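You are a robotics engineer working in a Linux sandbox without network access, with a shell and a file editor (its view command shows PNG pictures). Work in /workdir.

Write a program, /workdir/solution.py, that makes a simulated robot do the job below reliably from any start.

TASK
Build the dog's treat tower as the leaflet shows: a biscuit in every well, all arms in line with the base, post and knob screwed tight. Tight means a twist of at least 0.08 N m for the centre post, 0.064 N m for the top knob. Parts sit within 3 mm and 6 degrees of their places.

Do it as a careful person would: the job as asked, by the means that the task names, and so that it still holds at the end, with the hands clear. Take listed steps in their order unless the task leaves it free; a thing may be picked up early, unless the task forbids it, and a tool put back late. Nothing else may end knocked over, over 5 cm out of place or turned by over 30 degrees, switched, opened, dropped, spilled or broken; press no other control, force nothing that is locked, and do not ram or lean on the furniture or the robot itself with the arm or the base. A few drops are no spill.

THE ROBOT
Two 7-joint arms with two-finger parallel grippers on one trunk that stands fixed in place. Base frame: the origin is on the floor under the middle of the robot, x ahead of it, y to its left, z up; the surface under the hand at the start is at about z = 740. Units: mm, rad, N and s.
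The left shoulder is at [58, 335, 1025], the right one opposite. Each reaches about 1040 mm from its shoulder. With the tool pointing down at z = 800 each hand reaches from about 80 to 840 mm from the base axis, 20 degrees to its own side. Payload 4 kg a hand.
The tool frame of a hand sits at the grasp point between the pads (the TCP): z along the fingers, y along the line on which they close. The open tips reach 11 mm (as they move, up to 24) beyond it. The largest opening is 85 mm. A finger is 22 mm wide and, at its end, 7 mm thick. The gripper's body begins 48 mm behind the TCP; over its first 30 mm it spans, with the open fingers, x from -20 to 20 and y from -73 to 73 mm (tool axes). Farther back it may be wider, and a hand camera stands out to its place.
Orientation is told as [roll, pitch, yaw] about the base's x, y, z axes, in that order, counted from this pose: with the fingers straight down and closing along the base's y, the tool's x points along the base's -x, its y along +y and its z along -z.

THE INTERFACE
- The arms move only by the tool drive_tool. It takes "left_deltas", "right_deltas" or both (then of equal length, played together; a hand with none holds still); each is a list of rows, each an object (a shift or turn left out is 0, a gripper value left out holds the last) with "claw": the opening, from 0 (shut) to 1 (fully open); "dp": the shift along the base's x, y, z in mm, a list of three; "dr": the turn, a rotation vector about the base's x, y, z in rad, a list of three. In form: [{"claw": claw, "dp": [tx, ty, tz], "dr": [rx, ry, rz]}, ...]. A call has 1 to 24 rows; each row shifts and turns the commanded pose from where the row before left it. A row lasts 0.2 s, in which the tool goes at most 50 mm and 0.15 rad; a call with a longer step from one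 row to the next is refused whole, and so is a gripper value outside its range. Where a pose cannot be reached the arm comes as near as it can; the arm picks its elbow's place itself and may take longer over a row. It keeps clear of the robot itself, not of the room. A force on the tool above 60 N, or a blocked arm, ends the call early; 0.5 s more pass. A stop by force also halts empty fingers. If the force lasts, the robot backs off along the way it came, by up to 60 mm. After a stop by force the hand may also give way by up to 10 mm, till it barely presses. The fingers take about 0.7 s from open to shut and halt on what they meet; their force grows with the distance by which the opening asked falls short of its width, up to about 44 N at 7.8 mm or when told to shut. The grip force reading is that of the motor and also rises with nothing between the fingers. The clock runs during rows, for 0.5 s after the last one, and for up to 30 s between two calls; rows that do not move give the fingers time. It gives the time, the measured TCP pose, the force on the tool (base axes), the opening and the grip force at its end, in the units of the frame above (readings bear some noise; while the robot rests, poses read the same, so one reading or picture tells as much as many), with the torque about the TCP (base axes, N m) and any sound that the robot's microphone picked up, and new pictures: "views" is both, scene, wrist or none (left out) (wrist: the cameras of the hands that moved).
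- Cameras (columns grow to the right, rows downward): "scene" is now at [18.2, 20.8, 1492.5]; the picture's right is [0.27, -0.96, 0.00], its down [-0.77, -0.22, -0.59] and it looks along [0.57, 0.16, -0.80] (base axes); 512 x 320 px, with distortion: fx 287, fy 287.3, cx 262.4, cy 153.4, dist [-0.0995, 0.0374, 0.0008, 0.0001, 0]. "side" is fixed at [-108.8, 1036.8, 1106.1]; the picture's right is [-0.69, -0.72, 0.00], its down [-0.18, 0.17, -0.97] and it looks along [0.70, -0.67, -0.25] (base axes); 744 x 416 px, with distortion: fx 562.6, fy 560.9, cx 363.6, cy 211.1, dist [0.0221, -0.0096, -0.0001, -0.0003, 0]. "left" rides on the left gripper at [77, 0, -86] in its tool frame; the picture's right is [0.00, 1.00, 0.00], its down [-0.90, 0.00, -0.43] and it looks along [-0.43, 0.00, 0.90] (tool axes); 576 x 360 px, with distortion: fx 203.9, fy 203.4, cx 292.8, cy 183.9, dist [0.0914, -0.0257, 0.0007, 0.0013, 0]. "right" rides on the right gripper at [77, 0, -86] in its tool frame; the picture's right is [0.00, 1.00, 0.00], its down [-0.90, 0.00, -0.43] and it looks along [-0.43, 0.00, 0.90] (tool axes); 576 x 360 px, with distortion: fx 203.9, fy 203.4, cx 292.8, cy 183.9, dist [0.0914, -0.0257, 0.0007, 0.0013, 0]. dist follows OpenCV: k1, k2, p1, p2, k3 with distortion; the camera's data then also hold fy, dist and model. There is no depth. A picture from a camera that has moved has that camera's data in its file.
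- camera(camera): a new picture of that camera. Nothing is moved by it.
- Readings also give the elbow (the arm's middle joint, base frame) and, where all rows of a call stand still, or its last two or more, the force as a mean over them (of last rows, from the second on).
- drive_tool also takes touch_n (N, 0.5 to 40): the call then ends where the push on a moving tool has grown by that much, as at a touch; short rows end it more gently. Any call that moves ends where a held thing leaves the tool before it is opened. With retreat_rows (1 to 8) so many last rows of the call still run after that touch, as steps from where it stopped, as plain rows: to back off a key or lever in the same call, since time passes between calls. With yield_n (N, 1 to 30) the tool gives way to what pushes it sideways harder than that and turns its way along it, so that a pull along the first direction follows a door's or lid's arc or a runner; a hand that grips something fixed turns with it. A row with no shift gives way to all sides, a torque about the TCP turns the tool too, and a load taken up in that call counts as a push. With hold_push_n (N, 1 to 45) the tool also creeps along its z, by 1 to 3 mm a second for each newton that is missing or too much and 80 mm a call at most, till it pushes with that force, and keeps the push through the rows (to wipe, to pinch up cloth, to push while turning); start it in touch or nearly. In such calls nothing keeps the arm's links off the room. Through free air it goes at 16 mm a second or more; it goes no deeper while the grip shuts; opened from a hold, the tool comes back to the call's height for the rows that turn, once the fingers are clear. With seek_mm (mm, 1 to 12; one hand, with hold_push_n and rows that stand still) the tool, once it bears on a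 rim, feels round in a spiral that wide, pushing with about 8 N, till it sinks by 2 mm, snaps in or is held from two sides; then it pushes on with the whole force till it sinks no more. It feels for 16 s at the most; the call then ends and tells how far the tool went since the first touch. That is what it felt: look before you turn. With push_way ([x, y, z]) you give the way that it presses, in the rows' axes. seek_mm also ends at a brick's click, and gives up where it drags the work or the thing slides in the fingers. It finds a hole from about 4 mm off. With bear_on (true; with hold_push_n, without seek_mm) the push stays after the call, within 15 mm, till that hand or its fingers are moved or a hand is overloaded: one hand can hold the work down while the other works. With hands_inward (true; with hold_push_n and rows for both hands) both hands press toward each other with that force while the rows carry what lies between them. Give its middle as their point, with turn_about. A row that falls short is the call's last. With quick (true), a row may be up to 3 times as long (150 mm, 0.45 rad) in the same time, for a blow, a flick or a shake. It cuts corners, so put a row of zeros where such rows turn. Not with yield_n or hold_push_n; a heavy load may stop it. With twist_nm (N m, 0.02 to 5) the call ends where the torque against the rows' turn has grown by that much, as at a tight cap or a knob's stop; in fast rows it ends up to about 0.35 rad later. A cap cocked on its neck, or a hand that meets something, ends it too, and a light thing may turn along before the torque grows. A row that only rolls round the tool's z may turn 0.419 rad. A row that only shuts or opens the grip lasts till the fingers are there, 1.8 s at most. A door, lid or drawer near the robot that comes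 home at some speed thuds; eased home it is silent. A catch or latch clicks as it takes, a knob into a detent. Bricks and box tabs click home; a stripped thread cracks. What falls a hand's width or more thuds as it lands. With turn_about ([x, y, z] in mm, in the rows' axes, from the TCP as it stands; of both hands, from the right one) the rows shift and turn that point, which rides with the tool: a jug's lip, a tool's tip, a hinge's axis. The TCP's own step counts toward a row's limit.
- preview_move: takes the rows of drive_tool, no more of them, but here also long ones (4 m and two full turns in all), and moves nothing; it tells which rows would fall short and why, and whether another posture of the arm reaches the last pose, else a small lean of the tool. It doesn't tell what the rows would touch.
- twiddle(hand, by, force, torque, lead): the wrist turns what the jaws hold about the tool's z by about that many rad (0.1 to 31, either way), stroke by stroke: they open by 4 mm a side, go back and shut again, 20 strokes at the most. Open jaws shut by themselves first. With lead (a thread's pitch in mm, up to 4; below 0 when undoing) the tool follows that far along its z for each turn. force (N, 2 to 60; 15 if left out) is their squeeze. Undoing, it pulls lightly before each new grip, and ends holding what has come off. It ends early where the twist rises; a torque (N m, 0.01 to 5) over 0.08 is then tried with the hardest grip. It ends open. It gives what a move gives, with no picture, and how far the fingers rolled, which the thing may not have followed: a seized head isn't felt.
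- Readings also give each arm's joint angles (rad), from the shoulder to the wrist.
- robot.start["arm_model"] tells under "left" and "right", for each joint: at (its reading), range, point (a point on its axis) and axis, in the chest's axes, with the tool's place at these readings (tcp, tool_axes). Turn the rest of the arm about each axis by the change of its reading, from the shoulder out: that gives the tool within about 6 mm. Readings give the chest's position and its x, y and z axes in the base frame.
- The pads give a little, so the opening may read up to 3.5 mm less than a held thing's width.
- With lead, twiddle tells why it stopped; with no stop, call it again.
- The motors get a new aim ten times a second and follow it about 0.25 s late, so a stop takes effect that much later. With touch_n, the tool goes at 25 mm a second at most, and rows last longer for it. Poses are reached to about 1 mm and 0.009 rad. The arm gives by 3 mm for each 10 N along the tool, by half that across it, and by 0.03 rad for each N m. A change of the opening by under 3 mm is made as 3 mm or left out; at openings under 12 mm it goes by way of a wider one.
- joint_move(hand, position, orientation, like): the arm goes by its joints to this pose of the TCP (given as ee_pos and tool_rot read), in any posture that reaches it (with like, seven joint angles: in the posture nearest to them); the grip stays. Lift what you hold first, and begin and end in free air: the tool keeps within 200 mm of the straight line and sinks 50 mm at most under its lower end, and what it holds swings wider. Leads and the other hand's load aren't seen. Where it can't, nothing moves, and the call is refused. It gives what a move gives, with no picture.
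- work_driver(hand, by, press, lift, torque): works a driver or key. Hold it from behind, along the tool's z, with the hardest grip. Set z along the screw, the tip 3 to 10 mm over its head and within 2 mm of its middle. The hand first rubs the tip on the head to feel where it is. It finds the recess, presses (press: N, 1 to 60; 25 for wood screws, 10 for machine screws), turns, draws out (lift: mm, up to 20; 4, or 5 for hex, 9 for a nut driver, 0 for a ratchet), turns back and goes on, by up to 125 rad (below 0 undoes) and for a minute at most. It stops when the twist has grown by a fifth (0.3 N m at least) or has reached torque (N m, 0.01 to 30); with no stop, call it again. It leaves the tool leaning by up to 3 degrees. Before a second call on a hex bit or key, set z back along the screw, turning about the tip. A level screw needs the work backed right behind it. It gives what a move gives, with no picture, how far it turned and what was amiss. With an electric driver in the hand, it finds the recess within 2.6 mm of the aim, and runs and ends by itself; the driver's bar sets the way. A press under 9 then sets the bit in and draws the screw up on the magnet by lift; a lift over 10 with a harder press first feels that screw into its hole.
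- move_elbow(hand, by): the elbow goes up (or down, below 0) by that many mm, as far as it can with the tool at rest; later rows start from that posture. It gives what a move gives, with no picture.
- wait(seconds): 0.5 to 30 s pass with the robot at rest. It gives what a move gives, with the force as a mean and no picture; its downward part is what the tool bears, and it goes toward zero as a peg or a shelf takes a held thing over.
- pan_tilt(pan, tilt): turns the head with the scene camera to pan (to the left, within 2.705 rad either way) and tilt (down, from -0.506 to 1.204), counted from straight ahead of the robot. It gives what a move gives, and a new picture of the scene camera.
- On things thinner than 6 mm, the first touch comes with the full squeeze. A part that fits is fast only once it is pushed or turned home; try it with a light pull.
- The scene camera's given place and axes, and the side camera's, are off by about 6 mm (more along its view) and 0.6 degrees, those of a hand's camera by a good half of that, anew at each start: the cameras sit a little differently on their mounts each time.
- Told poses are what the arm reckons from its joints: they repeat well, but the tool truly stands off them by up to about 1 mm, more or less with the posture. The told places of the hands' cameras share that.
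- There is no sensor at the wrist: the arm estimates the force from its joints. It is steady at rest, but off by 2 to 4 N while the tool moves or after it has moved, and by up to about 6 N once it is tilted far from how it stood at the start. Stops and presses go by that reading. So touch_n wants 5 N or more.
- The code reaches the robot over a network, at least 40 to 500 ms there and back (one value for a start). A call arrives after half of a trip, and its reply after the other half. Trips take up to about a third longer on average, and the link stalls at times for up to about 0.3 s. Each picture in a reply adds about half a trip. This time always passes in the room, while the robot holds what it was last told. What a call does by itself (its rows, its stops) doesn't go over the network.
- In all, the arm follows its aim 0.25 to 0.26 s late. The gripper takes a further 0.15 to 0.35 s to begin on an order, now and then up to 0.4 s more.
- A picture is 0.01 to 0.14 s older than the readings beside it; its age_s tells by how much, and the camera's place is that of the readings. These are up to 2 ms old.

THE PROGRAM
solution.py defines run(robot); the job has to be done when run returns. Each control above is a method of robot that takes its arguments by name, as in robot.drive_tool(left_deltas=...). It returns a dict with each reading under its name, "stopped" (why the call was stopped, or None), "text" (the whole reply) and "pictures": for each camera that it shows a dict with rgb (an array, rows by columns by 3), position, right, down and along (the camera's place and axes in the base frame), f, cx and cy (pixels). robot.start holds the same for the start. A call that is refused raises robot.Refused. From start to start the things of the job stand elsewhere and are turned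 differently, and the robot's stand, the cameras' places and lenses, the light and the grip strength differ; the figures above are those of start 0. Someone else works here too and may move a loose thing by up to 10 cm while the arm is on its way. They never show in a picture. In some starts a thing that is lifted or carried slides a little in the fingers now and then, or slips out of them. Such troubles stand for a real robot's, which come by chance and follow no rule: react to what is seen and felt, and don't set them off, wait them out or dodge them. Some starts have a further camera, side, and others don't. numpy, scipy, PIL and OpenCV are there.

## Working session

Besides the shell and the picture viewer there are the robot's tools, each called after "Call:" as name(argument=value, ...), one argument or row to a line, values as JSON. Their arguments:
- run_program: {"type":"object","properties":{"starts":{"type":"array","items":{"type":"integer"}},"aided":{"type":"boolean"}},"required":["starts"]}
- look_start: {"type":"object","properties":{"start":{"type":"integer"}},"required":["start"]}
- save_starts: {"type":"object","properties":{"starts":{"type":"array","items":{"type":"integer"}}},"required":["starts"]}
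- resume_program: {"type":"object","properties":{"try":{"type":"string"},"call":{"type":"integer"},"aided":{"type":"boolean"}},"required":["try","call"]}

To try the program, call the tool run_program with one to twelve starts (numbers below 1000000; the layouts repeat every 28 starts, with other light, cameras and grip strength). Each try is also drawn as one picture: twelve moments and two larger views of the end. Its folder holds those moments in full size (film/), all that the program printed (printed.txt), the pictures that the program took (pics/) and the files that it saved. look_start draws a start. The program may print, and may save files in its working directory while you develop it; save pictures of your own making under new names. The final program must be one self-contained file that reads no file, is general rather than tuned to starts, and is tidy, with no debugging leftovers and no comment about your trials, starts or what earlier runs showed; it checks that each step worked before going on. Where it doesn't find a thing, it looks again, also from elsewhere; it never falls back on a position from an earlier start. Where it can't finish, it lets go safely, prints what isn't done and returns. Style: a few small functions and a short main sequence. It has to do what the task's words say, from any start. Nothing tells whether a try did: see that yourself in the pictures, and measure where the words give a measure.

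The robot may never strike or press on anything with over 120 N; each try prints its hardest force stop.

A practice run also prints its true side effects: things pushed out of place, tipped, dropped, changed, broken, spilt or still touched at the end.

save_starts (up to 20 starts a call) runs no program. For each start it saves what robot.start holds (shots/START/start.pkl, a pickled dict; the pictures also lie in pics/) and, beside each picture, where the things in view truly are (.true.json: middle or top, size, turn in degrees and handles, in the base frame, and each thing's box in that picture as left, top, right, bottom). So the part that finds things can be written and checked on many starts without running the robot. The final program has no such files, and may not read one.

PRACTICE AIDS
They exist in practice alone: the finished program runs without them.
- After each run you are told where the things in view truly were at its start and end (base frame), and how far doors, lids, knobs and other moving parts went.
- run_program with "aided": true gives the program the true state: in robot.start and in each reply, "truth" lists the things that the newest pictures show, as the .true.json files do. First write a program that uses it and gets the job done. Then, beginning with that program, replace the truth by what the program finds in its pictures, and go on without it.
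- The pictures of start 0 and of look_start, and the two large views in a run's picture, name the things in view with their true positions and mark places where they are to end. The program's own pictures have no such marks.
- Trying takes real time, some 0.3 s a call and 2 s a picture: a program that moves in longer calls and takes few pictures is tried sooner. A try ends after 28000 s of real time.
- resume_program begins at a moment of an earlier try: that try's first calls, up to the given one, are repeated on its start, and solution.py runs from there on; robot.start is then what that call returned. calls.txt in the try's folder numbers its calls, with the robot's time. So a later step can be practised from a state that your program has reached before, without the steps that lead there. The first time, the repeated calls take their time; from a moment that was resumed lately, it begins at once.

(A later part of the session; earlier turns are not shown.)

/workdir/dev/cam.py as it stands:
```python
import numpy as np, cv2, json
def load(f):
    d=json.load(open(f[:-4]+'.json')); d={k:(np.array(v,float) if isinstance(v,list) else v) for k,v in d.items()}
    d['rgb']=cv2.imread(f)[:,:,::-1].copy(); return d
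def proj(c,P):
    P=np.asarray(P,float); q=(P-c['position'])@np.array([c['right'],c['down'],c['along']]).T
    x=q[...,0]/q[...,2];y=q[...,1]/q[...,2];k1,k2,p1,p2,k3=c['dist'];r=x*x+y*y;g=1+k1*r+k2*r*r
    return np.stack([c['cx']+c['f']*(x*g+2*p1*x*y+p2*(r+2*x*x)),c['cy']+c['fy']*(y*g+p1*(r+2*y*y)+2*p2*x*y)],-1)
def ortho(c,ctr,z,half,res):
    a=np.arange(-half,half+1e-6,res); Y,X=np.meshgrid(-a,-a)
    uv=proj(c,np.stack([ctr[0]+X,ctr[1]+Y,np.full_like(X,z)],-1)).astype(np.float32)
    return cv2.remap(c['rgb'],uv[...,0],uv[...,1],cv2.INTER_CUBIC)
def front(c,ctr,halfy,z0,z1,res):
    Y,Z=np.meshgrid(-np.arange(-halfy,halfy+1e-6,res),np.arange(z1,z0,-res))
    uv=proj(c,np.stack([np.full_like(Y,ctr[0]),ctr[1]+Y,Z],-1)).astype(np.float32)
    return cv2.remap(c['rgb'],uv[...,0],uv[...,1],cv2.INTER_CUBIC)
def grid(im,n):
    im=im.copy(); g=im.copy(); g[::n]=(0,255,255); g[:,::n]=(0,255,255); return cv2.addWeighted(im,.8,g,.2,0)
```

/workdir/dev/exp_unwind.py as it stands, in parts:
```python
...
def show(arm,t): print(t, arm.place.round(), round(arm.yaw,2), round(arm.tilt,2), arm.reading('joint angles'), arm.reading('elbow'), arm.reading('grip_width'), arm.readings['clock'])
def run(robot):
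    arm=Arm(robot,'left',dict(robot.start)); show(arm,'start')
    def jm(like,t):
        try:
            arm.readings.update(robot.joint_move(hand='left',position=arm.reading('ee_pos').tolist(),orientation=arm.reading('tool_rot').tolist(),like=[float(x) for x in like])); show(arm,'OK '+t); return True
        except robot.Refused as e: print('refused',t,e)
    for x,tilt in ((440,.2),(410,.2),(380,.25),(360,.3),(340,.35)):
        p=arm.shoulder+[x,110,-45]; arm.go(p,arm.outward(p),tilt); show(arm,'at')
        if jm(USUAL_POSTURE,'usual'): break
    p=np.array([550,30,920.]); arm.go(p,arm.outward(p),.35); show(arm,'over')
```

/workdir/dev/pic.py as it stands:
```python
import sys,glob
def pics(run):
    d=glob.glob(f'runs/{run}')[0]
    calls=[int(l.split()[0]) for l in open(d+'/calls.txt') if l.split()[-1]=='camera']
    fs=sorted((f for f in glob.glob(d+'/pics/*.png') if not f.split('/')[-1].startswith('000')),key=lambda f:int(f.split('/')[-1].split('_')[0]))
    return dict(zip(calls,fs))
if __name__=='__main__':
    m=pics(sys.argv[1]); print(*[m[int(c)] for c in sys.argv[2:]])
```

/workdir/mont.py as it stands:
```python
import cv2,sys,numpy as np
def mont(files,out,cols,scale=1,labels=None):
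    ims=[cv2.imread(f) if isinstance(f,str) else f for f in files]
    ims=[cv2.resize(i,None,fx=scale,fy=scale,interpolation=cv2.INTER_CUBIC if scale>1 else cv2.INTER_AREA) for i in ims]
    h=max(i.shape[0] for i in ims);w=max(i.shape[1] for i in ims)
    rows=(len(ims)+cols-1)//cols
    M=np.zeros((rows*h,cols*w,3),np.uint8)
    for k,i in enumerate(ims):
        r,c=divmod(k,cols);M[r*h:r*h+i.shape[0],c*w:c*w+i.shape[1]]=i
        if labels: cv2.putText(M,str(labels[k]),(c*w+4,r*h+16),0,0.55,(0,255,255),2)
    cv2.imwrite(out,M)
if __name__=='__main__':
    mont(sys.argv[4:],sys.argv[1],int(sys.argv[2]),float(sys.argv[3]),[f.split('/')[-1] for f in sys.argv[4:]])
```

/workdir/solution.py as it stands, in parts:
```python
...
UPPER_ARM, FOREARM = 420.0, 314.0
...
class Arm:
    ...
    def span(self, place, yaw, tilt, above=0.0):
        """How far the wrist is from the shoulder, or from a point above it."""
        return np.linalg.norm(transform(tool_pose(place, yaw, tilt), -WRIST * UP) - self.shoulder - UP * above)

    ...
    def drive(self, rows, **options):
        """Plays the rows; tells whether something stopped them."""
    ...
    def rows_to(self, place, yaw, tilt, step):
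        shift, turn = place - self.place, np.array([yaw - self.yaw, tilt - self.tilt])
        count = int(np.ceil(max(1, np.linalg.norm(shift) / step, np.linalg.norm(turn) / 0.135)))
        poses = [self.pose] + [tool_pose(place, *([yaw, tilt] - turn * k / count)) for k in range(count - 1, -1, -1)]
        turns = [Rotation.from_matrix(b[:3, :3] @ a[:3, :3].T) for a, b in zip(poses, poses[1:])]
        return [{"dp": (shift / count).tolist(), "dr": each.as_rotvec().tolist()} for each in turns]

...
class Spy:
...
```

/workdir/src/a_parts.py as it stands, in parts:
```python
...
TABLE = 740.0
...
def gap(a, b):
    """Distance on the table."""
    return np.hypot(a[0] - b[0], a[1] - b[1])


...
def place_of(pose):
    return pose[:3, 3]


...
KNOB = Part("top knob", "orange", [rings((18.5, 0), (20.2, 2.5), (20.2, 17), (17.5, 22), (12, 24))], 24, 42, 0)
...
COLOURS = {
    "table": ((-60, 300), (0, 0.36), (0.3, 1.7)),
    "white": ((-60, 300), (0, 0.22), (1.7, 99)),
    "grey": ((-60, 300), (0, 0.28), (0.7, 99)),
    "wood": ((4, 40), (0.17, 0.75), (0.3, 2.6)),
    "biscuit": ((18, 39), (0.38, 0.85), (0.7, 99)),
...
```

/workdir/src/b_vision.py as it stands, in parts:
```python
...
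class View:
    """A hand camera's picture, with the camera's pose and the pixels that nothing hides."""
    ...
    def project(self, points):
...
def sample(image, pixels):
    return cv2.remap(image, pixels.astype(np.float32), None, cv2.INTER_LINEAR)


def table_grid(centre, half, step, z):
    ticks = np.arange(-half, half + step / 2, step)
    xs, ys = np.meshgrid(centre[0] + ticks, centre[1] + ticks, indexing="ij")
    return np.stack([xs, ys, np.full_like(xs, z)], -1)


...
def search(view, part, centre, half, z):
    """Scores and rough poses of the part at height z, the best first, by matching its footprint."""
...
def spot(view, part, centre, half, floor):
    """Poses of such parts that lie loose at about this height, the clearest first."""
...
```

```bash
cd /workdir && sed -n 1,45p runs/033_start130/log.txt | cut -c1-220; echo; sed -n 60,115p runs/033_start124/log.txt | cut -c1-200; sed -n 312,322p runs/033_start124/calls.txt | cut -c1-250
```

```text
[2 6] ===== setting up the base
[19 33] calib [ 2.63  7.189 -0.064 0.   0.   0.002 6.392 3.806 -1.863 -0.01 -0.004 -0.004 -0.16 ] 0.97 rms 0.44
[22 37] slide [650. 23. 740.] (array([-60.,  0.,  0.]), 0)
[22 37] grasp base [650. 23. 740.] [-3.19 2.02 0.35]
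[26 41] hover base 0.97 [-0.1 -0.7 0. ] T[0.2, -1.0, 0.0] -0.3 0 -0.24
[29 46] grip 72.0 26.7 [-0.1 0.5 -0.7]
[33 53] ===== measuring the base
[48 77] calib [ 2.413 -0.724 -0.496 0.   0.  -0.004 2.687 0.644 -1.137 0.005 -0.002 0.005 -0.192] 0.98 rms 0.42
[48 77] ===== putting on the centre post
[54 84] grasp centre post [ 809. -360. 744.] [-4.6 -3.17 0.2 ]
[58 88] hover centre post 0.82 [-1.  0.6 0. ] T[-1.8, -1.0, 0.0] 0 0.09
[62 95] grip 16.1 26.2 [0.6 0.2 0.1]
[66 100] load centre post 0.65 [-0.21 -0.05 -2.65 0.  0.  0.  -0.1 ] T[-0.1, -1.4, -1.1] 0
[66 100] tower 201 [-0.7 0.8] -0.0 T[-1.1, 0.2, 0.0] -0.5 0
[69 105] rim -1.4
[71 106] load centre post 0.6 [-0.53 -0.1  0.  0.  0.  0.  -0.23] T[-0.8, -1.2, 0.6] 0
[74 109] feel [-0.6 0.3] -1.7 [ 0.6 -0.9 -0.9]
[78 115] feel [1.1 0.5] -1.3 [ 2. -2.8 -2.9]
[83 119] feel [1.4 1.2] -1.3 [ 1.7 -0.2 0. ]
[86 123] feel [-0.8 1.1] 0.3 [ 1.3 -1.6 0.5]
[90 126] feel [-1.5 0.4] 0.5 [ 1.6 0.9 -4.3]
[94 132] feel [-0.9 -1.1] 0.4 [1. 0.2 1.3]
[99 137] feel [ 0.4 -1.8] 0.2 [ 2.1 -1.5 -1.3]
[104 142] feel [3.6 0.2] 2.8 [ 1.5 -0.9 -0.9]
[107 145] feel [2.3 1.8] 0.2 [ 2.5 0.3 -0.7]
[112 150] feel [1.3 2.5] -0.1 [ 1. -1. -0.2]
[115 153] feel [-0.1 3.8] 0.1 [ 0.4 -0.4 -0.8]
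[118 156] feel [-1.5 2.9] -0.3 [ 1.2 -3.3 -1.3]
[121 160] feel [-2.3 1.5] -0.3 [ 1.4 0.5 -1.2]
[126 165] feel [-3.7 0.3] -0.1 [ 1.7 -0.6 -1.8]
[129 168] feel [-2.5 -2.4] -0.3 [ 0.6 0.4 -0.8]
[134 173] feel [-2.5 -3. ] -0.2 [ 1.9 -1. -0.3]
[137 176] feel [-0.3 -2.6] -3.1 [1.3 0. 3.6]
[143 183] tower 189 [-0.6 -3.1] 0.012 T[-0.7, -1.9, 0.0] 0.2 0
[143 183] seen centre post 1.0 [0.1 0.3] -0.0 T[-0.6, -0.9, 0.0] 0
[144 186] ===== tightening the centre post
[148 191] tower 235 [0.8 1. ] -0.004 T[0.1, -0.9, 0.0] -0.0 0
[174 257] tower 318 [0.1 0.7] -0.005 T[0.2, 0.8, 0.0] -0.3 0
[180 264] tower 240 [ 0.1 -1. ] -0.004 T[0.3, -1.2, 0.0] -0.6 0
[182 265] tower 239 [0.1 0.1] -0.002 T[0.4, -1.1, 0.0] -0.7 0
[184 266] tower 261 [ 0.2 -0. ] -0.003 T[0.6, -1.2, 0.0] -0.9 0
[186 268] tower 268 [ 1.1 -0.6] -0.022 T[0.7, -0.4, 0.0] -0.1 0
[187 269] short 2 0.09 0.027
[187 269] ===== putting on the blue tier
[193 277] grasp blue tier [673. 481. 740.] [-4.43 3.19 0.35]

[191 314] hover biscuit 0.93 [ 1. -0.4 0. ] T[0.3, 0.4, 0.0] 0 -0.18
[194 318] grip 25.7 9.3 [-0. -0.  0.4]
[198 323] load biscuit 1.0 [ 0.67 0.01 -1.23 0.  0.  0.  -0.23] T[-0.4, 0.8, -1.2] 0
[198 323] tower 359 [ 0.4 -0.2] -0.0 T[0.5, 0.1, 0.0] -0.0 0
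[201 326] load biscuit 1.0 [ 0.37 0.01 -0.65 0.  0.  0.  -0.13] T[-0.7, 0.8, -1.6] 0
[208 335] tower 289 [-0.8 0.2] -0.003 T[-0.3, 0.4, 0.0] -0.2 0
[208 335] seen biscuit 1.0 [ 0.9 -0.6] -0.0 T[-0.9, 0.6, 0.0] 0
[209 339] ===== putting on the yellow tier
[214 343] grasp yellow tier [497. 321. 740.] [-4.41 3.53 0.35]
[218 348] hover yellow tier 0.97 [-0.5 0.2 0. ] T[-1.7, 1.1, 0.0] -0.5 0 0.21
[221 354] grip 53.9 39.6 [ 0.5 -0.  0.7]
[223 357] WOUND with load [-0.274 0.257 -0.592 2.154 -2.463 -0.593 1.929]
[225 361] load yellow tier 0.95 [-0.87 -0.28 -0.13 -0.  -0.  0.  0.21] T[-0.7, 1.1, 0.2] 0.1 0
[225 361] tower 89 [-0.4 1. ] 0.003 T[-0.7, 1.4, 0.0] -0.0 0
[227 362] load yellow tier 0.95 [-0.02 -0.02 -0.02 0.  -0.  0.  0.24] T[-0.7, 0.3, -0.1] 0.0 0
[227 362] sight 0.95 19 [ 0.05 -0.62 0.17] T[-1.2, 0.7, 90.0] 0
[228 364] over [ 0.1 -0.6]
[229 367] down [-0.1 -0.5 -0.2] [-1.3 0.4 2.2]
[234 374] tower 76 [-0. -0.5] -0.0 T[-0.8, 0.8, 0.0] -0.0 0
[234 374] seen yellow tier 0.96 [-0.5 0.2] 0.1 T[-0.7, 1.0, 0.0] 0.1 0
[235 377] ===== putting on the biscuit
[238 380] grasp biscuit [ 563. -273. 744.] [-3.76 -2.82 0. ]
[238 380] grasp biscuit [ 524. -280. 744.] [-3.64 -3.42 0. ]
[238 380] grasp biscuit [ 484. -287. 744.] [-3.64 -2.83 0. ]
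[242 385] hover biscuit 0.98 [ 0.3 -0.  0. ] T[-0.4, -0.0, 0.0] 0 -0.4
[245 390] grip 25.7 9.5 [-0.2 0. -0.9]
[249 397] load biscuit 0.96 [ 0.4 -0.12 -0.35 0.  0.  0.  -0.1 ] T[0.9, -0.3, -0.9] 0
[249 397] tower 322 [ 0.8 -0.4] -0.0 T[0.0, 0.4, 0.0] -0.0 0
[252 400] load biscuit 1.0 [ 0.4  0.06 -0.91 0.  0.  0.  -0.15] T[1.0, -0.3, -2.2] 0
[259 410] tower 264 [-0.4 -0.2] 0.001 T[-0.4, 0.3, 0.0] 0.0 0
[259 410] seen biscuit 1.0 [0.2 1.2] -0.0 T[0.1, -0.2, 0.0] 0
[259 410] ===== putting on the biscuit
[262 414] grasp biscuit [ 524. -280. 744.] [-3.64 -3.22 0. ]
[262 414] grasp biscuit [ 484. -288. 744.] [-3.64 -3.23 0. ]
[262 414] grasp biscuit [ 573. -328. 744.] [-3.64 -3.13 0. ]
[266 420] hover biscuit 0.9 [0.8 0. 0. ] T[0.6, 0.9, 0.0] 0 -0.29
[269 424] grip 25.7 9.6 [ 0.2 0.7 -0.4]
[273 429] load biscuit 0.92 [ 0.56 0.15 -0.35 0.  0.  0.  -0.13] T[0.4, -0.4, -0.2] 0
[273 429] tower 326 [0.4 0.1] -0.0 T[0.0, 0.4, 0.0] -0.0 0
[276 432] load biscuit 0.92 [ 0.3 -0.05 -0.8  0.  0.  0.  -0.12] T[-0.0, -0.6, -0.8] 0
[284 441] tower 304 [-0.7 -0.2] 0.0 T[-0.7, 0.2, 0.0] -0.0 0
[284 441] seen biscuit 1.0 [0.3 0.7] 0.0 T[-0.7, 0.4, 0.0] 0
[284 441] ===== putting on the biscuit
[287 444] grasp biscuit [ 484. -287. 744.] [-4.8 -3.03 0. ]
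[287 444] grasp biscuit [ 574. -328. 744.] [-3.64 -3.13 0. ]
[287 444] grasp biscuit [ 534. -335. 744.] [-3.61 -2.94 0. ]
[291 450] hover biscuit 0.9 [ 0.8 -0.  0. ] T[0.2, 0.7, 0.0] 0 -0.32
[294 455] grip 25.7 9.6 [ 0.2 -0.5 -0. ]
[298 460] load biscuit 1.0 [ 0.92 0.14 -0.89 0.  0.  0.  -0.25] T[0.1, -0.0, -1.1] 0
[298 460] tower 326 [ 1.1 -0. ] 0.001 T[0.4, 0.2, 0.0] 0.0 0
[301 464] load biscuit 0.96 [ 0.55 0.  -0.85 0.  0.  0.  -0.18] T[-0.7, 0.1, -2.5] 0
[310 476] tower 262 [-1.1 -0.1] -0.0 T[-0.7, 0.1, 0.0] 0.0 0
[310 476] seen biscuit 1.0 [ 0.7 -0.3] -0.0 T[-0.4, -0.3, 0.0] 0
[311 480] ===== putting on the red tier
[316 486] grasp red tier [758. 199. 740.] [-4.38 2.22 0.35]
[320 491] TROUBLE the left hand does not get to [731. 234. 920.]
312 481.8 s drive_tool
313 483.4 s drive_tool
314 483.6 s camera
315 485.6 s drive_tool
316 485.8 s camera
317 487.1 s drive_tool
318 488.8 s drive_tool
319 489.7 s drive_tool
320 490.6 s drive_tool
321 491.9 s drive_tool
322 492.8 s drive_tool
```

```bash
cd /workdir && cat dev/crop.py; ls dev; python3 dev/pic.py 033_start130 $(awk '$NF=="camera" && $1>551 && $1<622 {print $1}' runs/033_start130/calls.txt)
```

```text
import sys,cv2,numpy as np
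# crop.py out x0 y0 x1 y1 zoom cols files
out=sys.argv[1]; x0,y0,x1,y1,z,cols=map(int,sys.argv[2:8]); ims=[]
for f in sys.argv[8:]:
    im=cv2.resize(cv2.imread(f)[y0:y1,x0:x1],None,fx=z,fy=z,interpolation=cv2.INTER_CUBIC)
    im=cv2.convertScaleAbs(im,alpha=1.4); cv2.putText(im,f.split('/')[-1][:-4],(4,16),0,.5,(255,255,255),1); ims.append(im)
while len(ims)%cols: ims.append(ims[0]*0)
cv2.imwrite(out,np.vstack([np.hstack(ims[i:i+cols]) for i in range(0,len(ims),cols)]))
cam.py
col.py
core0.py
core1.py
crop.py
ed.py
exp_unwind.py
exp_wind.py
layouts.py
pic.py
reg.py
rep.py
slides.py
t1.py
t2.py
t3.py
t30.py
t31.py
t32.py
t33.py
t4.py
t5.py
t6.py
vis.py
runs/033_start130/pics/605_right.png runs/033_start130/pics/607_right.png runs/033_start130/pics/609_right.png runs/033_start130/pics/611_right.png runs/033_start130/pics/614_right.png runs/033_start130/pics/616_right.png runs/033_start130/pics/618_right.png runs/033_start130/pics/620_right.png runs/033_start130/pics/624_right.png runs/033_start130/pics/626_right.png runs/033_start130/pics/629_right.png runs/033_start130/pics/631_right.png runs/033_start130/pics/633_right.png runs/033_start130/pics/635_right.png runs/033_start130/pics/637_right.png runs/033_start130/pics/639_right.png runs/033_start130/pics/642_right.png runs/033_start130/pics/644_right.png runs/033_start130/pics/648_right.png runs/033_start130/pics/657_right.png runs/033_start130/pics/662_right.png runs/033_start130/pics/671_right.png runs/033_start130/pics/673_right.png
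```

```bash
cd /workdir && P=runs/033_start130/pics; python3 dev/crop.py v/a.png 0 0 576 360 1 3 $P/605_right.png $P/607_right.png $P/609_right.png $P/611_right.png $P/614_right.png $P/616_right.png $P/618_right.png $P/620_right.png $P/644_right.png; python3 dev/crop.py v/b.png 200 120 390 300 3 3 $P/642_right.png $P/644_right.png $P/648_right.png $P/657_right.png $P/671_right.png $P/673_right.png
```

```text
(no output)
```

View /workdir/v/a.png

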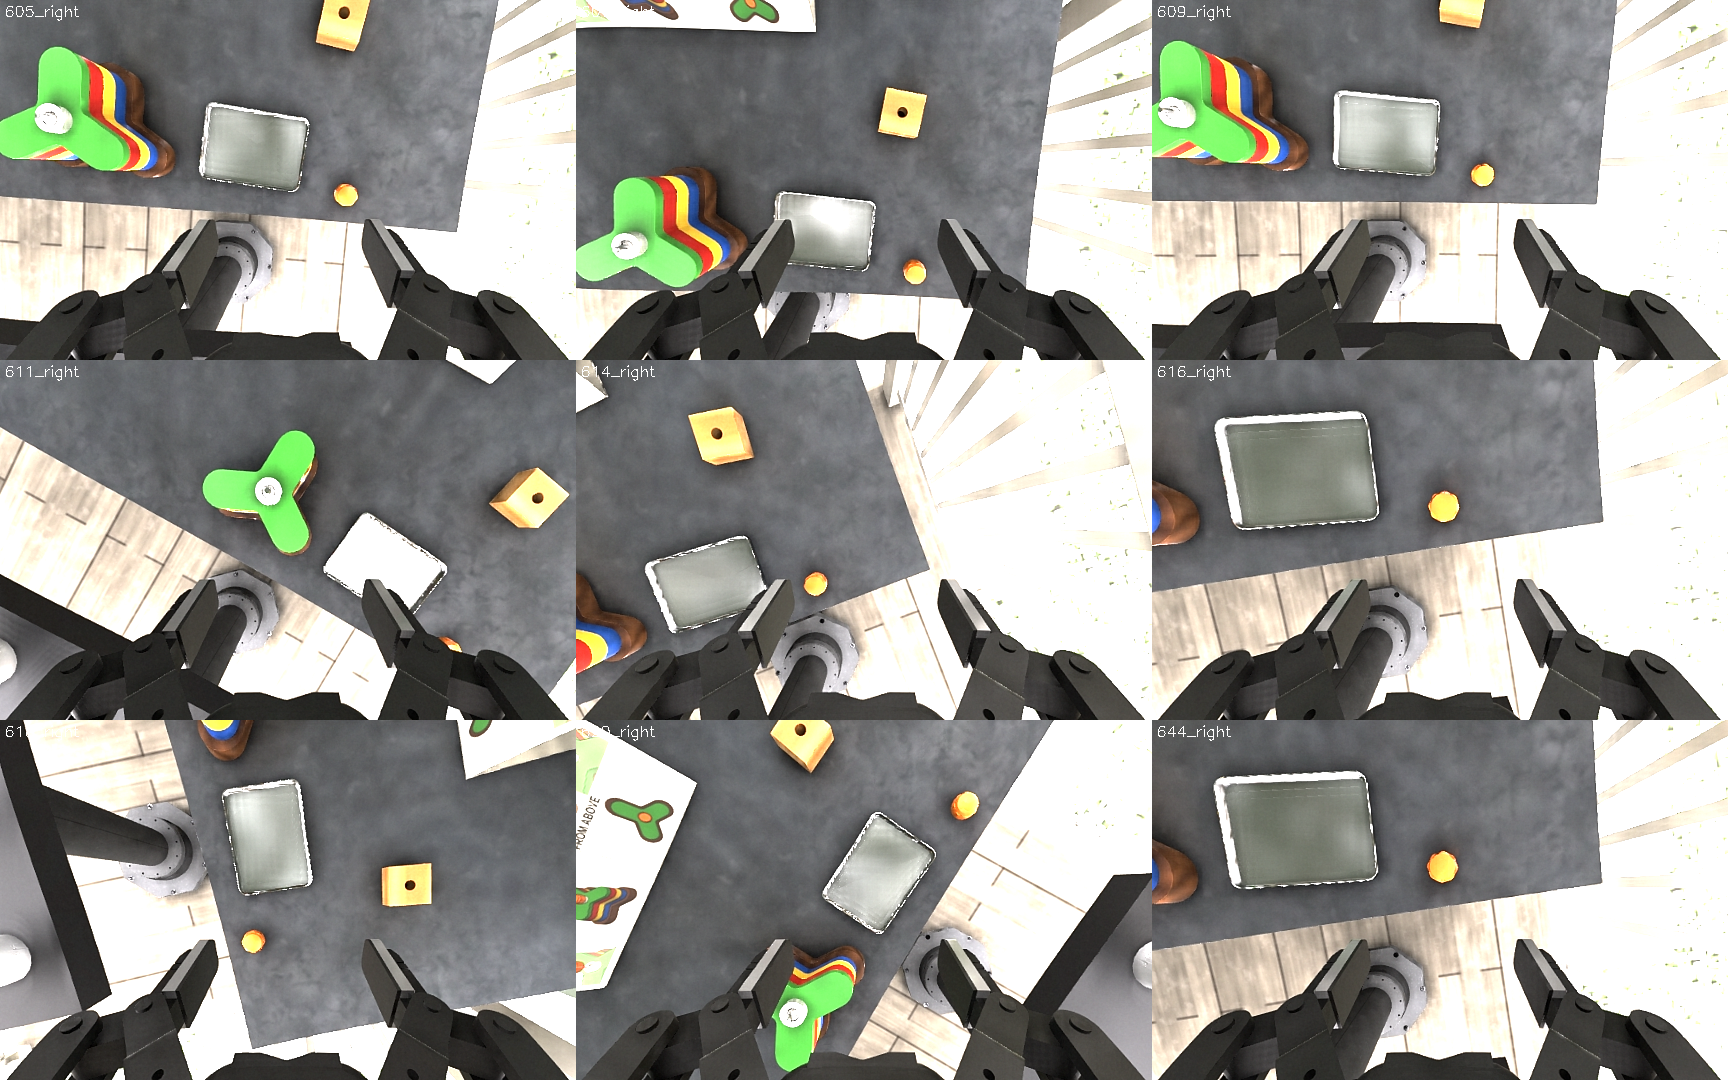

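View /workdir/v/b.png

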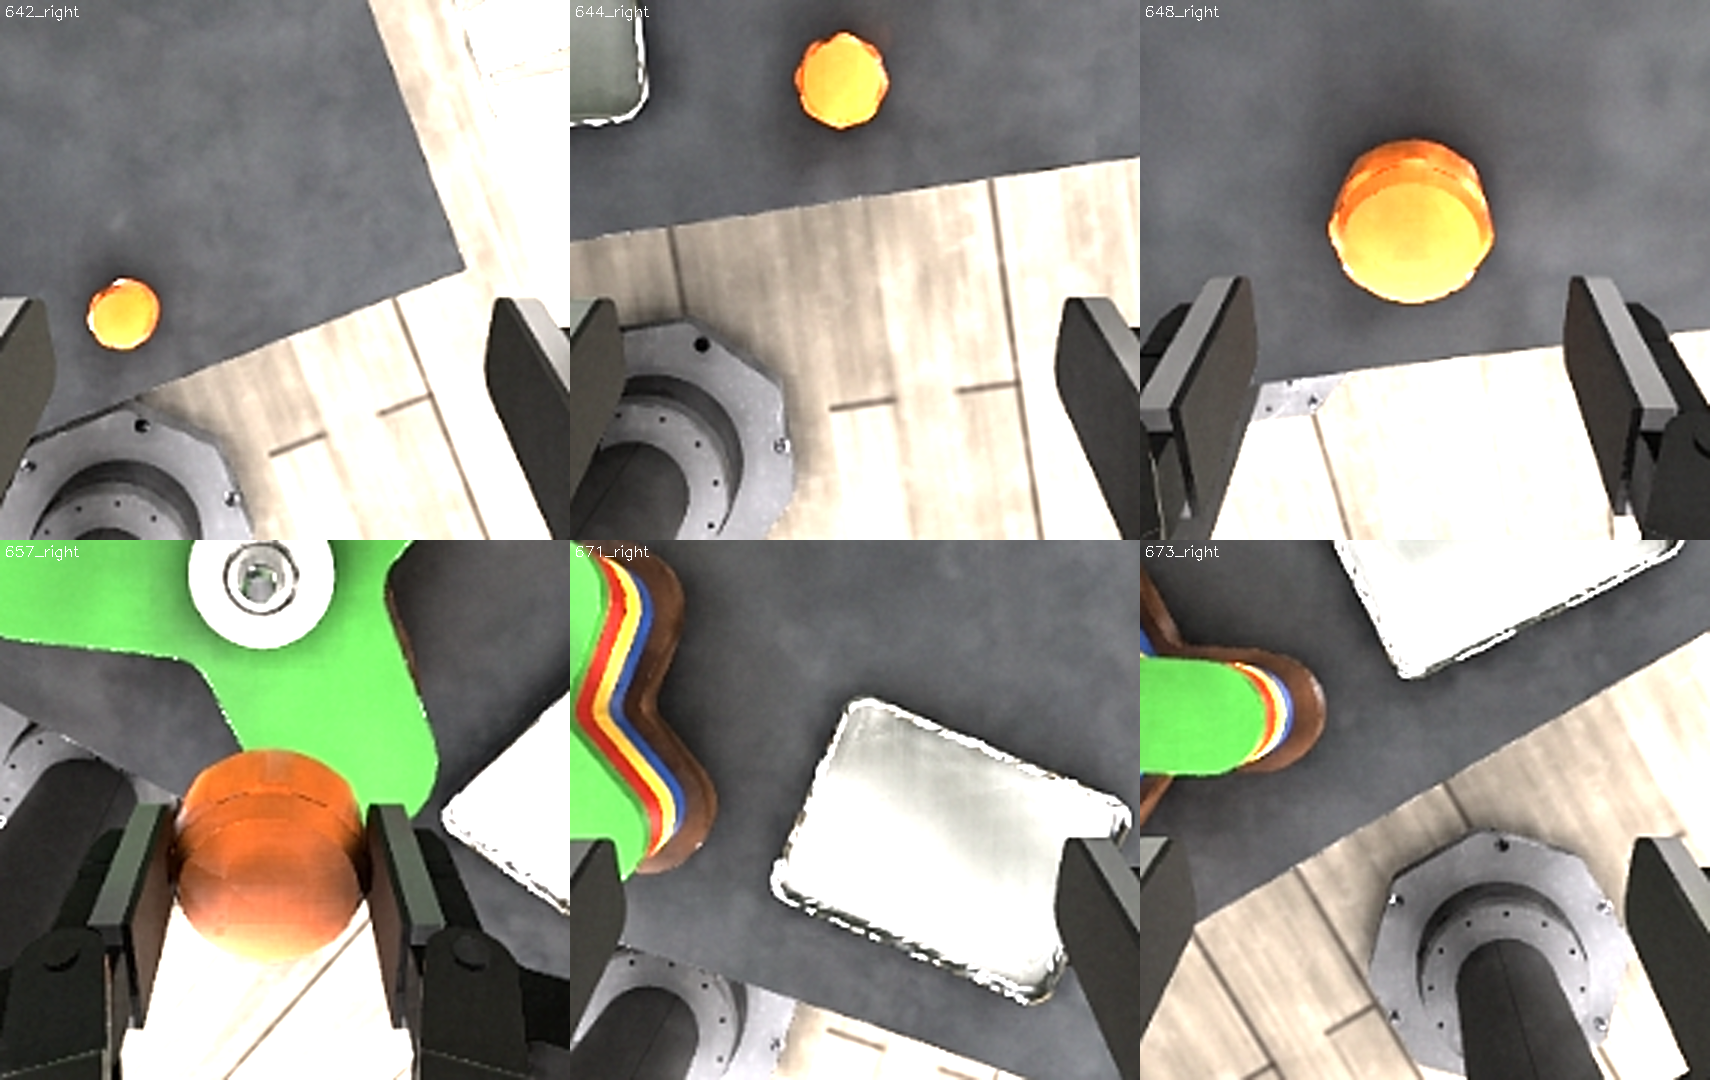

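```bash
cd /workdir && cat dev/reg.py | head -60; cat dev/t33.py; ls runs/033_start130/pics | head -8; cat runs/033_start130/pics/644_right.json
```

```text
# regression of spot() on the saved starts' hand pictures
exec(open('dev/vis.py').read())
names={'base':BASE,'blue':BLUE,'yellow':YELLOW,'red':RED,'green':COVER,'bisc':BISCUIT,'ring':RING,'knob':KNOB,'post':POST}
want=sys.argv[1:] or list(names)
tot={}
for s in range(28):
    T=truth(s)
    for cam in ('left','right'):
        p=load(f'shots/{s}/pics/000_{cam}.png'); v=View(p,85,np.eye(4))
        for k in want:
            part=names[k]; tr=[c for n,c,a in T if k in n and not(k=='red' and 'tier' not in n)]
            ps=spot(v,part,np.array([640,200 if cam=='left' else -100,740.]),440,TABLE+4*(part is BISCUIT or part is POST))
            good=[q for q in ps if tr and min(gap(place_of(q),c) for c in tr)<12]
            t=tot.setdefault(k,[0,0]); t[0]+=len(good); t[1]+=len(ps)-len(good)
            if len(ps)>len(good) and tr and k!='bisc' or k=='bisc' and len(ps)>9: print(s,cam,k,[place_of(q).round()[:2] for q in ps if not any(q is g for g in good)])
            if k=='bisc' and ps:
                m=np.median([place_of(q) for q in ps],axis=0); far=[place_of(q).round()[:2] for q in ps if gap(place_of(q),m)>110]
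                if far: print('far',s,cam,far)
print(tot)
exec(open('dev/vis.py').read())
R='runs/018_start9/pics/'
M=nudge(np.array([-0.066,3.008,-1.644,-0.001,0.003,0.001]))@nudge(np.array([.1,-.83,.11,-.0025,.001,-.0068])); TC=np.array([27,30.6,34.4])
def V(n,op=25): return View(load(R+f'{n:03d}_right.png'),op,M,TC)
for sec in ([(20.3,0),(20.3,18),(17,24)],[(20,0),(20,17),(17,21),(10,24)],[(19,0),(20,2),(20,18),(17,22),(8,24)],[(19,0),(20.3,2),(20.3,16),(18,20),(12,23),(4,24)],[(18,0),(20.3,3),(20.3,17),(18,22),(14,24)],[(17,0),(20.3,4),(20.3,18),(17,24)],[(19,0),(20.3,2),(20.3,16),(17.5,21),(4,24)]):
    B=KNOB._replace(shape=[rings(*sec)]); print(sec)
    for n,op,z in ((602,64,740),(610,41,None),(613,41,None),(623,85,861),(626,64,861),(677,57,853),(694,57,852)):
        v=V(n,op)
        if z is None: st=v.tool@frame(np.diag([-1,1,-1.]),[0,0,finger_reach(42)+5])
        else: st=level_pose([587.8,-276,z] if z==740 else [577.1,103.9,z],yaw_of(v.tool)+np.pi)
        f=fit([v],[B],st,(3,3,.01,0,.01,0)); val,miss,cl=fit.last
        print('  ',n,val[[0,1,12]].round(1),np.sqrt(np.average(np.minimum(miss**2,1),weights=cl)).round(2),end='')
    print()
000_left.json
000_left.png
000_right.json
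000_right.png
000_scene.json
000_scene.png
000_side.json
000_side.png
{"position": [485.4, -399.9, 1037.1], "right": [-0.1456, -0.9893, 0.0018], "down": [-0.9849, 0.1451, 0.0947], "along": [-0.0939, 0.0119, -0.9955], "f": 203.9, "cx": 292.8, "cy": 183.9, "fy": 203.4, "dist": [0.0914, -0.0257, 0.0007, 0.0013, 0], "model": "radial", "age_s": 0.116}
```

```bash
cd /workdir && cat dev/vis.py; cat > dev/t34.py <<'E'
exec(open('dev/vis.py').read())
sys.path.insert(0,'dev'); from pic import pics
import re
# knob's hue in the hover picture of each run
for d in sorted(glob.glob('runs/033_*')+glob.glob('runs/030_*')):
    L=open(d+'/log.txt').read().splitlines()
    m=pics(d.split('/')[-1])
    g=[l for l in L if 'grasp top knob' in l]
    if not g: continue
    c=int(g[0][1:].split()[0]); xy=[float(x) for x in re.search(r'knob \[(.*?)\]',g[0]).group(1).split()]
    first=[f for k,f in m.items() if 'right' in f][0]
    tc=View(load(first),85,np.eye(4)).table_colour
    v=View(load(m[c]),85,np.eye(4),tc)
    ms=search(v,KNOB,np.array(xy),60,TABLE)
    px=v.project(table_grid(xy,9,1.5,764)); h=sample(v.hsv,px).reshape(-1,3); rgb=sample(v.rgb,px).reshape(-1,3)
    print(d[5:],np.median(h,0).round(2),np.percentile(h[:,0],90).round(),np.median(rgb,0).round(),tc.round(),[round(s,2) for s,_ in ms],[l.split('knob')[1][:6] for l in L if 'hover top knob' in l])
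E
python3 dev/t34.py
```

```text
import sys,json,glob,numpy as np,cv2,time
sys.path[:0]=['.','dev']
dbg=lambda *a:0; off_truth=lambda *a:''
exec(open('src/a_parts.py').read()+open('src/b_vision.py').read())
from cam import load
from mont import mont
def draw(view,items,z=2):
    im=cv2.resize(view.rgb.astype(np.uint8)[:,:,::-1],None,fx=z,fy=z,interpolation=cv2.INTER_CUBIC)
    im=cv2.convertScaleAbs(im,alpha=1.3)
    cs,_=cv2.findContours(cv2.resize((view.free<.5).astype(np.uint8),None,fx=z,fy=z),cv2.RETR_LIST,cv2.CHAIN_APPROX_NONE); cv2.drawContours(im,cs,-1,(255,0,255),1)
    for part,pose in items:
        P,n,f,c=edges(view,part,pose,view.mask(part.colour),2)
        for u,ff,cc in zip(view.project(P),f,c):
            ok=cc>.3 and np.linalg.norm(u-ff)<1.3
            cv2.circle(im,tuple(np.round((u+.5)*z-.5).astype(int).tolist()),0 if z<3 else 1,(255,255,0) if ok else (0,0,255),-1)
    return im
def classes(view):
    out=np.zeros(view.rgb.shape,np.uint8)
    for k,c in dict(table=(60,60,60),white=(255,255,255),wood=(30,60,120),biscuit=(140,190,240),orange=(0,120,255),yellow=(0,255,255),green=(0,200,0),blue=(255,0,0),red=(0,0,255)).items(): out[view.mask(k)>0]=c
    return out
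def truth(s):
    T={}
    for f in glob.glob(f'shots/{s}/pics/*.true.json'):
        for t in json.load(open(f))['things']: T[t['name'],tuple(t['centre'])]=t
    out=[]
    for t in T.values():
        a=np.radians(t['yaw']+90); c=np.array([*t['centre'][:2],t['foot_top_z'][0]])
        if t['size'][0]>100: c=c-unit(a)*(18 if 'base' in t['name'] else 16.5)
        out.append((t['name'],c,a))
    return out
FLAT=(8,8,0,0,0,0.1)
030_start112 [28.8   0.73  3.84] 30.0 [237. 147.  58.] [57. 60. 62.] [np.float32(0.98)] [' 0.93 ']
030_start114 [23.34  0.76  4.92] 24.0 [206. 114.  48.] [39. 42. 45.] [np.float32(0.97)] [' 0.89 ']
030_start115 [28.42  0.73  4.23] 30.0 [230. 148.  65.] [51. 55. 62.] [np.float32(0.97)] [' 0.74 ']
030_start116 [22.94  0.76  5.93] 25.0 [217. 115.  51.] [34. 36. 40.] [np.float32(0.99)] [' 0.95 ']
030_start117 [22.73  0.76  5.19] 23.0 [191.  98.  41.] [34. 34. 36.] [np.float32(0.99)] [' 0.88 ']
030_start118 [27.1   0.74  5.53] 28.0 [226. 141.  59.] [38. 42. 45.] [np.float32(0.99)] [' 0.99 ']
030_start119 [30.43  0.71  4.62] 32.0 [233. 143.  56.] [47. 46. 46.] [np.float32(1.0)] [' 0.87 ']
030_start120 [23.55  0.76  5.98] 25.0 [206. 113.  45.] [32. 34. 34.] [np.float32(1.0)] [' 1.0 [']
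030_start122 [26.95  0.76  4.65] 29.0 [201. 120.  47.] [40. 43. 46.] [np.float32(1.0)] [' 0.82 ']
033_start101 [26.01  0.72  3.88] 27.0 [199. 120.  55.] [48. 51. 55.] [np.float32(1.0)] [' 1.0 [']
033_start113 [24.02  0.76  5.75] 25.0 [206. 121.  54.] [33. 38. 44.] [np.float32(1.0)] [' 0.96 ']
033_start121 [25.51  0.72  4.35] 28.0 [227. 132.  60.] [48. 50. 55.] [np.float32(1.0)] [' 0.73 ']
033_start123 [24.33  0.76  4.89] 27.0 [204. 112.  46.] [39. 40. 43.] [np.float32(0.98)] [' 0.94 ']
033_start125 [22.11  0.73  4.33] 23.0 [225. 122.  55.] [48. 51. 52.] [np.float32(1.0)] [' 0.84 ']
033_start126 [27.07  0.74  4.4 ] 28.0 [208. 130.  55.] [44. 48. 53.] [np.float32(0.97)] [' 0.94 ']
033_start127 [23.38  0.76  5.19] 25.0 [196. 106.  44.] [35. 37. 39.] [np.float32(0.98)] [' 0.89 ']
033_start128 [26.55  0.73  4.73] 27.0 [217. 127.  52.] [43. 44. 44.] [np.float32(0.98)] [' 0.97 ']
033_start129 [32.26  0.71  4.33] 34.0 [254. 174.  70.] [55. 58. 62.] [np.float32(0.93)] [' 0.82 ']
033_start130 [33.08  0.67  3.51] 38.0 [254. 172.  74.] [67. 68. 70.] [np.float32(0.67)] [' 0.55 ']
033_start131 [25.33  0.75  4.93] 26.0 [210. 128.  56.] [40. 45. 50.] [np.float32(1.0)] [' 0.9 [']
```

```bash
cd /workdir && cat dev/exp_unwind.py | head -30; cp solution.py v/dbg_033.py; python3 - <<'E'
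src=''.join(open(f'/workdir/src/{f}.py').read() for f in ('a_parts','b_vision','c_arm','d_pick','e_build','f_main','z_dbg'))
src+='''
def run(robot):
    global SPY
    SPY=Spy(robot); r=dict(robot.start); print(r.keys()); print(r['text'][:1500])
    r.update(robot.wait(seconds=0.5)); print(r['text'])
    arm=Arm(SPY,'left',r)
    place=np.array([731.,234,920]); print('span',arm.span(place,2.22,.35),arm.span(place,2.22,.35,UPPER_ARM), arm.place, arm.yaw, arm.tilt)
    rows=arm.rows_to(place,2.22,.35,45)
    print(robot.preview_move(left_deltas=rows)['text'])
    for _ in range(2):
        arm.drive(arm.rows_to(place,2.22,.35,45)); print(r['text'])
'''
open('/workdir/solution.py','w').write(src)
E
```

```text
def dbg(*a): print(*a)
def maybe_drop(a,r,o): return r
def show(arm,t): print(t, arm.place.round(), round(arm.yaw,2), round(arm.tilt,2), arm.reading('joint angles'), arm.reading('elbow'), arm.reading('grip_width'), arm.readings['clock'])
def run(robot):
    arm=Arm(robot,'left',dict(robot.start)); show(arm,'start')
    def jm(like,t):
        try:
            arm.readings.update(robot.joint_move(hand='left',position=arm.reading('ee_pos').tolist(),orientation=arm.reading('tool_rot').tolist(),like=[float(x) for x in like])); show(arm,'OK '+t); return True
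        except robot.Refused as e: print('refused',t,e)
    for x,tilt in ((440,.2),(410,.2),(380,.25),(360,.3),(340,.35)):
        p=arm.shoulder+[x,110,-45]; arm.go(p,arm.outward(p),tilt); show(arm,'at')
        if jm(USUAL_POSTURE,'usual'): break
    p=np.array([550,30,920.]); arm.go(p,arm.outward(p),.35); show(arm,'over')
```

Call:
resume_program(
  try="033_start124",
  call=317,
  aided=true,
)

```text
start 124: the program ran to its end; ended at 491 s after 4 calls; force stops 0; side effects: none; picture: runs/034_start124/film.png
truly, at the start (base frame, mm): puzzle base middle [542.0, 0.0, 755.0], turned 142.0 degrees; blue tier middle [770.0, 421.0, 750.0], turned -159.0 degrees; round biscuit middle [475.0, -233.0, 750.0], turned -80.0 degrees; round biscuit middle [485.0, -288.0, 750.0], turned -63.0 degrees; round biscuit middle [495.0, -343.0, 750.0], turned -46.0 degrees; yellow tier middle [500.0, 336.0, 750.0], turned -7.0 degrees; round biscuit middle [514.0, -226.0, 750.0], turned -40.0 degrees; round biscuit middle [524.0, -281.0, 750.0], turned -23.0 degrees; round biscuit middle [534.0, -336.0, 750.0], turned -6.0 degrees; red tier middle [775.0, 200.0, 750.0], turned -83.0 degrees; round biscuit middle [554.0, -218.0, 750.0], turned 0.0 degrees; round biscuit middle [564.0, -273.0, 750.0], turned 17.0 degrees; round biscuit middle [574.0, -329.0, 750.0], turned 34.0 degrees; green cover middle [749.0, -253.0, 746.0], turned 104.0 degrees; spacer ring middle [896.0, -293.0, 745.0], turned 69.0 degrees; centre post middle [668.0, -455.0, 795.0], turned -90.0 degrees
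truly, at the end (base frame, mm): puzzle base middle [538.0, 1.0, 755.0], turned 136.0 degrees; blue tier middle [539.0, 3.0, 780.0], turned 136.0 degrees; round biscuit middle [616.0, -3.0, 782.0], turned -109.0 degrees; round biscuit middle [615.0, -2.0, 802.0], turned -84.0 degrees; round biscuit middle [495.0, -343.0, 750.0], turned -46.0 degrees; yellow tier middle [566.0, 10.0, 800.0], turned -104.0 degrees; round biscuit middle [505.0, -32.0, 782.0], turned -10.0 degrees; round biscuit middle [505.0, -33.0, 802.0], turned 30.0 degrees; round biscuit middle [534.0, -336.0, 750.0], turned -6.0 degrees; red tier middle [775.0, 200.0, 750.0], turned -83.0 degrees; round biscuit middle [532.0, 79.0, 782.0], turned 104.0 degrees; round biscuit middle [532.0, 79.0, 802.0], turned 96.0 degrees; round biscuit middle [574.0, -329.0, 750.0], turned 34.0 degrees; green cover middle [749.0, -253.0, 746.0], turned 104.0 degrees; spacer ring middle [896.0, -293.0, 745.0], turned 69.0 degrees; centre post middle [551.0, 14.0, 813.0], turned -52.0 degrees
, -1.16, -0.21]
right_wrist_torque: [0.14, 0.22, 0.01]
right_grip_width: 85.2
right_grip_force: 0.0
right_joint angles: [0.253, 0.304, 0.672, 1.799, -0.267, 0.922, 0.276]
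right_elbow: [187.0, -304.0, 1424.9]
chest position: [-0.2, -0.1, 1024.7]
chest axes: [[1.0, 0.0, 0.0], [0.0, 1.0, 0.0], [0.0, 0.0, 1.0]]
head pan, tilt: [-0.084, 0.904]
span 637.0234973369522 652.6926731481055 [677.2 214.  969.3] 2.9489999999999994 0.349
left hand would fall short: row 5, 6 (row 5: joint 7 at its end (1 is at the shoulder); short by 9.0 mm and 0.087 rad; another posture of the arm reaches the last pose)
clock: 490.3
left_ee_pos: [715.7, 228.9, 934.2]
left_tool_rot: [0.0, 0.347, 2.427]
left_wrist_force: [-0.5, 0.0, -0.5]
left_wrist_torque: [0.16, -0.09, 0.01]
left_grip_width: 76.3
left_grip_force: 0.1
left_joint angles: [-0.405, 1.4, -1.913, 1.171, -1.573, -1.606, 3.06]
left_elbow: [435.0, 506.0, 1102.0]
left hand out of reach, approached as far as the arm can: row 5 (row 5: joint 7 at its end (1 is at the shoulder); short by 9.0 mm and 0.087 rad)
right_ee_pos: [496.7, -445.5, 981.1]
right_tool_rot: [0.0, 0.197, 2.895]
right_wrist_force: [0.5, -1.4, -1.2]
right_wrist_torque: [0.15, -0.07, -0.02]
right_grip_width: 85.2
right_grip_force: 0.0
right_joint angles: [0.253, 0.304, 0.672, 1.799, -0.267, 0.922, 0.276]
right_elbow: [187.0, -304.0, 1424.9]
left joints allow a turn about the tool's z of: [0.0, -6.109]
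chest position: [-0.2, -0.1, 1024.7]
chest axes: [[1.0, 0.0, 0.0], [0.0, 1.0, 0.0], [0.0, 0.0, 1.0]]
head pan, tilt: [-0.084, 0.904]
clock: 491.2
left_ee_pos: [715.8, 229.0, 934.4]
left_tool_rot: [0.002, 0.347, 2.427]
left_wrist_force: [-0.7, 0.4, -0.9]
left_wrist_torque: [0.13, -0.12, 0.05]
left_grip_width: 76.3
left_grip_force: 0.1
left_joint angles: [-0.405, 1.4, -1.913, 1.171, -1.573, -1.604, 3.061]
left_elbow: [434.7, 506.1, 1102.8]
left hand out of reach, approached as far as the arm can: row 1 (row 1: joint 7 at its end (1 is at the shoulder); short by 11.0 mm and 0.105 rad)
right_ee_pos: [496.6, -445.5, 981.0]
right_tool_rot: [0.0, 0.197, 2.895]
right_wrist_force: [0.5, -1.4, -1.1]
right_wrist_torque: [0.15, -0.07, 0.0]
right_grip_width: 85.2
right_grip_force: 0.1
right_joint angles: [0.253, 0.304, 0.672, 1.799, -0.267, 0.922, 0.276]
right_elbow: [187.0, -304.0, 1424.9]
left joints allow a turn about the tool's z of: [0.0, -6.109]
chest position: [-0.2, -0.1, 1024.7]
chest axes: [[1.0, 0.0, 0.0], [0.0, 1.0, 0.0], [0.0, 0.0, 1.0]]
head pan, tilt: [-0.084, 0.904]
```

```bash
cd /workdir && cat > dev/t35.py <<'E'
exec(open('dev/vis.py').read())
sys.path.insert(0,'dev'); from pic import pics
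import re
from multiprocessing import Pool
def one(d):
    L=open(d+'/log.txt').read().splitlines()
    m=pics(d.split('/')[-1])
    g=[l for l in L if 'grasp top knob' in l]
    if not g: return ''
    c0=int([l for l in L if '===== putting on the top knob' in l][0][1:].split()[0])
    c=int(g[0][1:].split()[0]); xy=[float(x) for x in re.search(r'knob \[(.*?)\]',g[0]).group(1).split()]
    first=[f for k,f in m.items() if 'right' in f][0]
    tc=View(load(first),85,np.eye(4)).table_colour
    out=d[5:]
    for rng in (((8, 36), (0.6, 1), (1.0, 99)),((8, 44), (0.6, 1), (1.0, 99)),((8, 46), (0.55, 1), (1.0, 99))):
        COLOURS['orange']=rng; out+='\n    '
        for k in [k for k in m if c0<k<=c][:9]:
            v=View(load(m[k]),85,np.eye(4),tc); spot.log=[]
            spot(v,KNOB,np.array([640,-290,740]),440,TABLE)
            out+=' | '+' '.join(('' if gap(place_of(p),xy)<15 else 'X')+f'{a+b:.2f}' for a,b,p in spot.log)
    return out
with Pool(6) as p: print('\n'.join(p.map(one,sorted(glob.glob('runs/033_*')+glob.glob('runs/030_start11[2-9]')))))
E
python3 dev/t35.py
```

```text
030_start112
     | 1.79 | 1.99 X0.76
     | 1.79 | 1.99 X0.76
     | 1.96 X0.95 X1.08 | 1.99 X0.91 X0.75

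030_start114
     | 1.99 | 1.94
     | 1.99 X0.76 X0.73 | 1.94
     | 2.00 X0.80 X0.68 X0.71 | 1.99 X1.09 X1.00
030_start115
     | 1.98 | 1.89 X0.82
     | 1.98 | 1.89 X0.82
     | 1.99 X1.18 X1.05 | 1.91 X1.03 X0.95
030_start116
     | 1.96 | 2.00 X0.72
     | 1.96 X0.77 | 2.00 X0.72
     | 1.97 X1.14 X0.74 X0.79 X0.76 X0.73 | 2.00 X0.96 X0.80
030_start117
     | 1.93 | 1.94 X0.75
     | 1.93 X0.96 X0.67 X0.73 | 1.94 X0.75
     | 1.93 X1.23 X1.05 X0.94 X0.78 X0.84 | 1.97 X1.23 X0.80
030_start118
     | 1.82 | 1.99
     | 1.82 X0.76 | 1.99
     | 1.85 X1.27 X1.14 X0.76 X0.79 | 2.00 X0.63
030_start119
     | 1.82 | 1.97
     | 1.82 X0.69 | 1.97
     | 1.96 X1.08 X0.82 | 1.95 X0.99 X0.96 X0.65
033_start101
     | 1.70 | 2.00 X0.89 X0.65
     | 1.70 X0.76 | 2.00 X0.89 X0.65
     | 1.79 X1.24 X1.00 X0.80 X0.78 X0.75 | 2.00 X0.96 X0.93
033_start113
     | 1.92 | 1.92
     | 1.92 X0.82 | 1.92
     | 1.93 X0.86 | 1.92
033_start121
     | 1.98 | 1.84
     | 1.98 X0.93 X0.68 | 1.84
     | 2.00 X1.02 X0.97 X0.87 X0.82 X0.69 | 1.86 X1.10 X1.25
033_start123
     | 1.99 | 1.95 X0.77
     | 1.99 | 1.95 X0.77
     | 2.00 X1.11 X0.95 X0.88 X0.71 | 1.99 X1.01 X0.85 X0.90

033_start125
     | 2.00 | 1.83
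     | 2.00 X0.82 X0.69 | 1.83
     | 2.00 X0.83 X0.75 X0.73 | 1.86
033_start126
     | 1.94 | 1.97 X0.98
     | 1.94 | 1.97 X0.98
     | 2.00 X1.15 X0.86 X0.85 | 2.00 X1.13 X0.93
033_start127
     | 1.98 X1.11 X1.03 | 1.96
     | 1.98 X1.11 X1.03 X0.72 | 1.96
     | 2.00 X0.98 X0.99 X0.95 X0.70 | 1.97 X0.96
033_start128
     | 1.85 | 1.94 X0.85 X0.80
     | 1.85 X0.63 | 1.94 X0.85 X0.80
     | 1.95 X1.10 X1.05 X0.75 X0.78 X0.69 | 1.94 X0.93 X1.00
033_start129
     | 0.77 |  | 1.87 | 1.91
     | 0.92 X0.84 | X0.73 | 1.87 X0.78 | 1.92
     | 1.37 X0.90 X0.75 | X0.73 | 1.93 X0.95 X0.90 X0.83 X0.76 | 1.95 X1.08 X1.05
033_start130
     | X0.53 | 1.10 |  |  | 1.44 | 1.07 | 0.92 | 0.95 | 
     | 1.09 X0.80 | 1.40 X0.84 | X1.01 0.87 |  | 1.61 | 1.73 | 1.07 | 1.20 | 
     | 1.67 X0.75 | 1.63 X0.70 X0.57 | 1.27 X1.01 |  | 1.95 X1.14 X1.03 X0.84 | 1.83 | 1.38 X0.71 | 1.49 | 
033_start131
     | 1.94 | 1.97
     | 1.94 | 1.97
     | 2.00 X1.07 X0.97 X0.87 X0.90 X0.63 | 1.97
```

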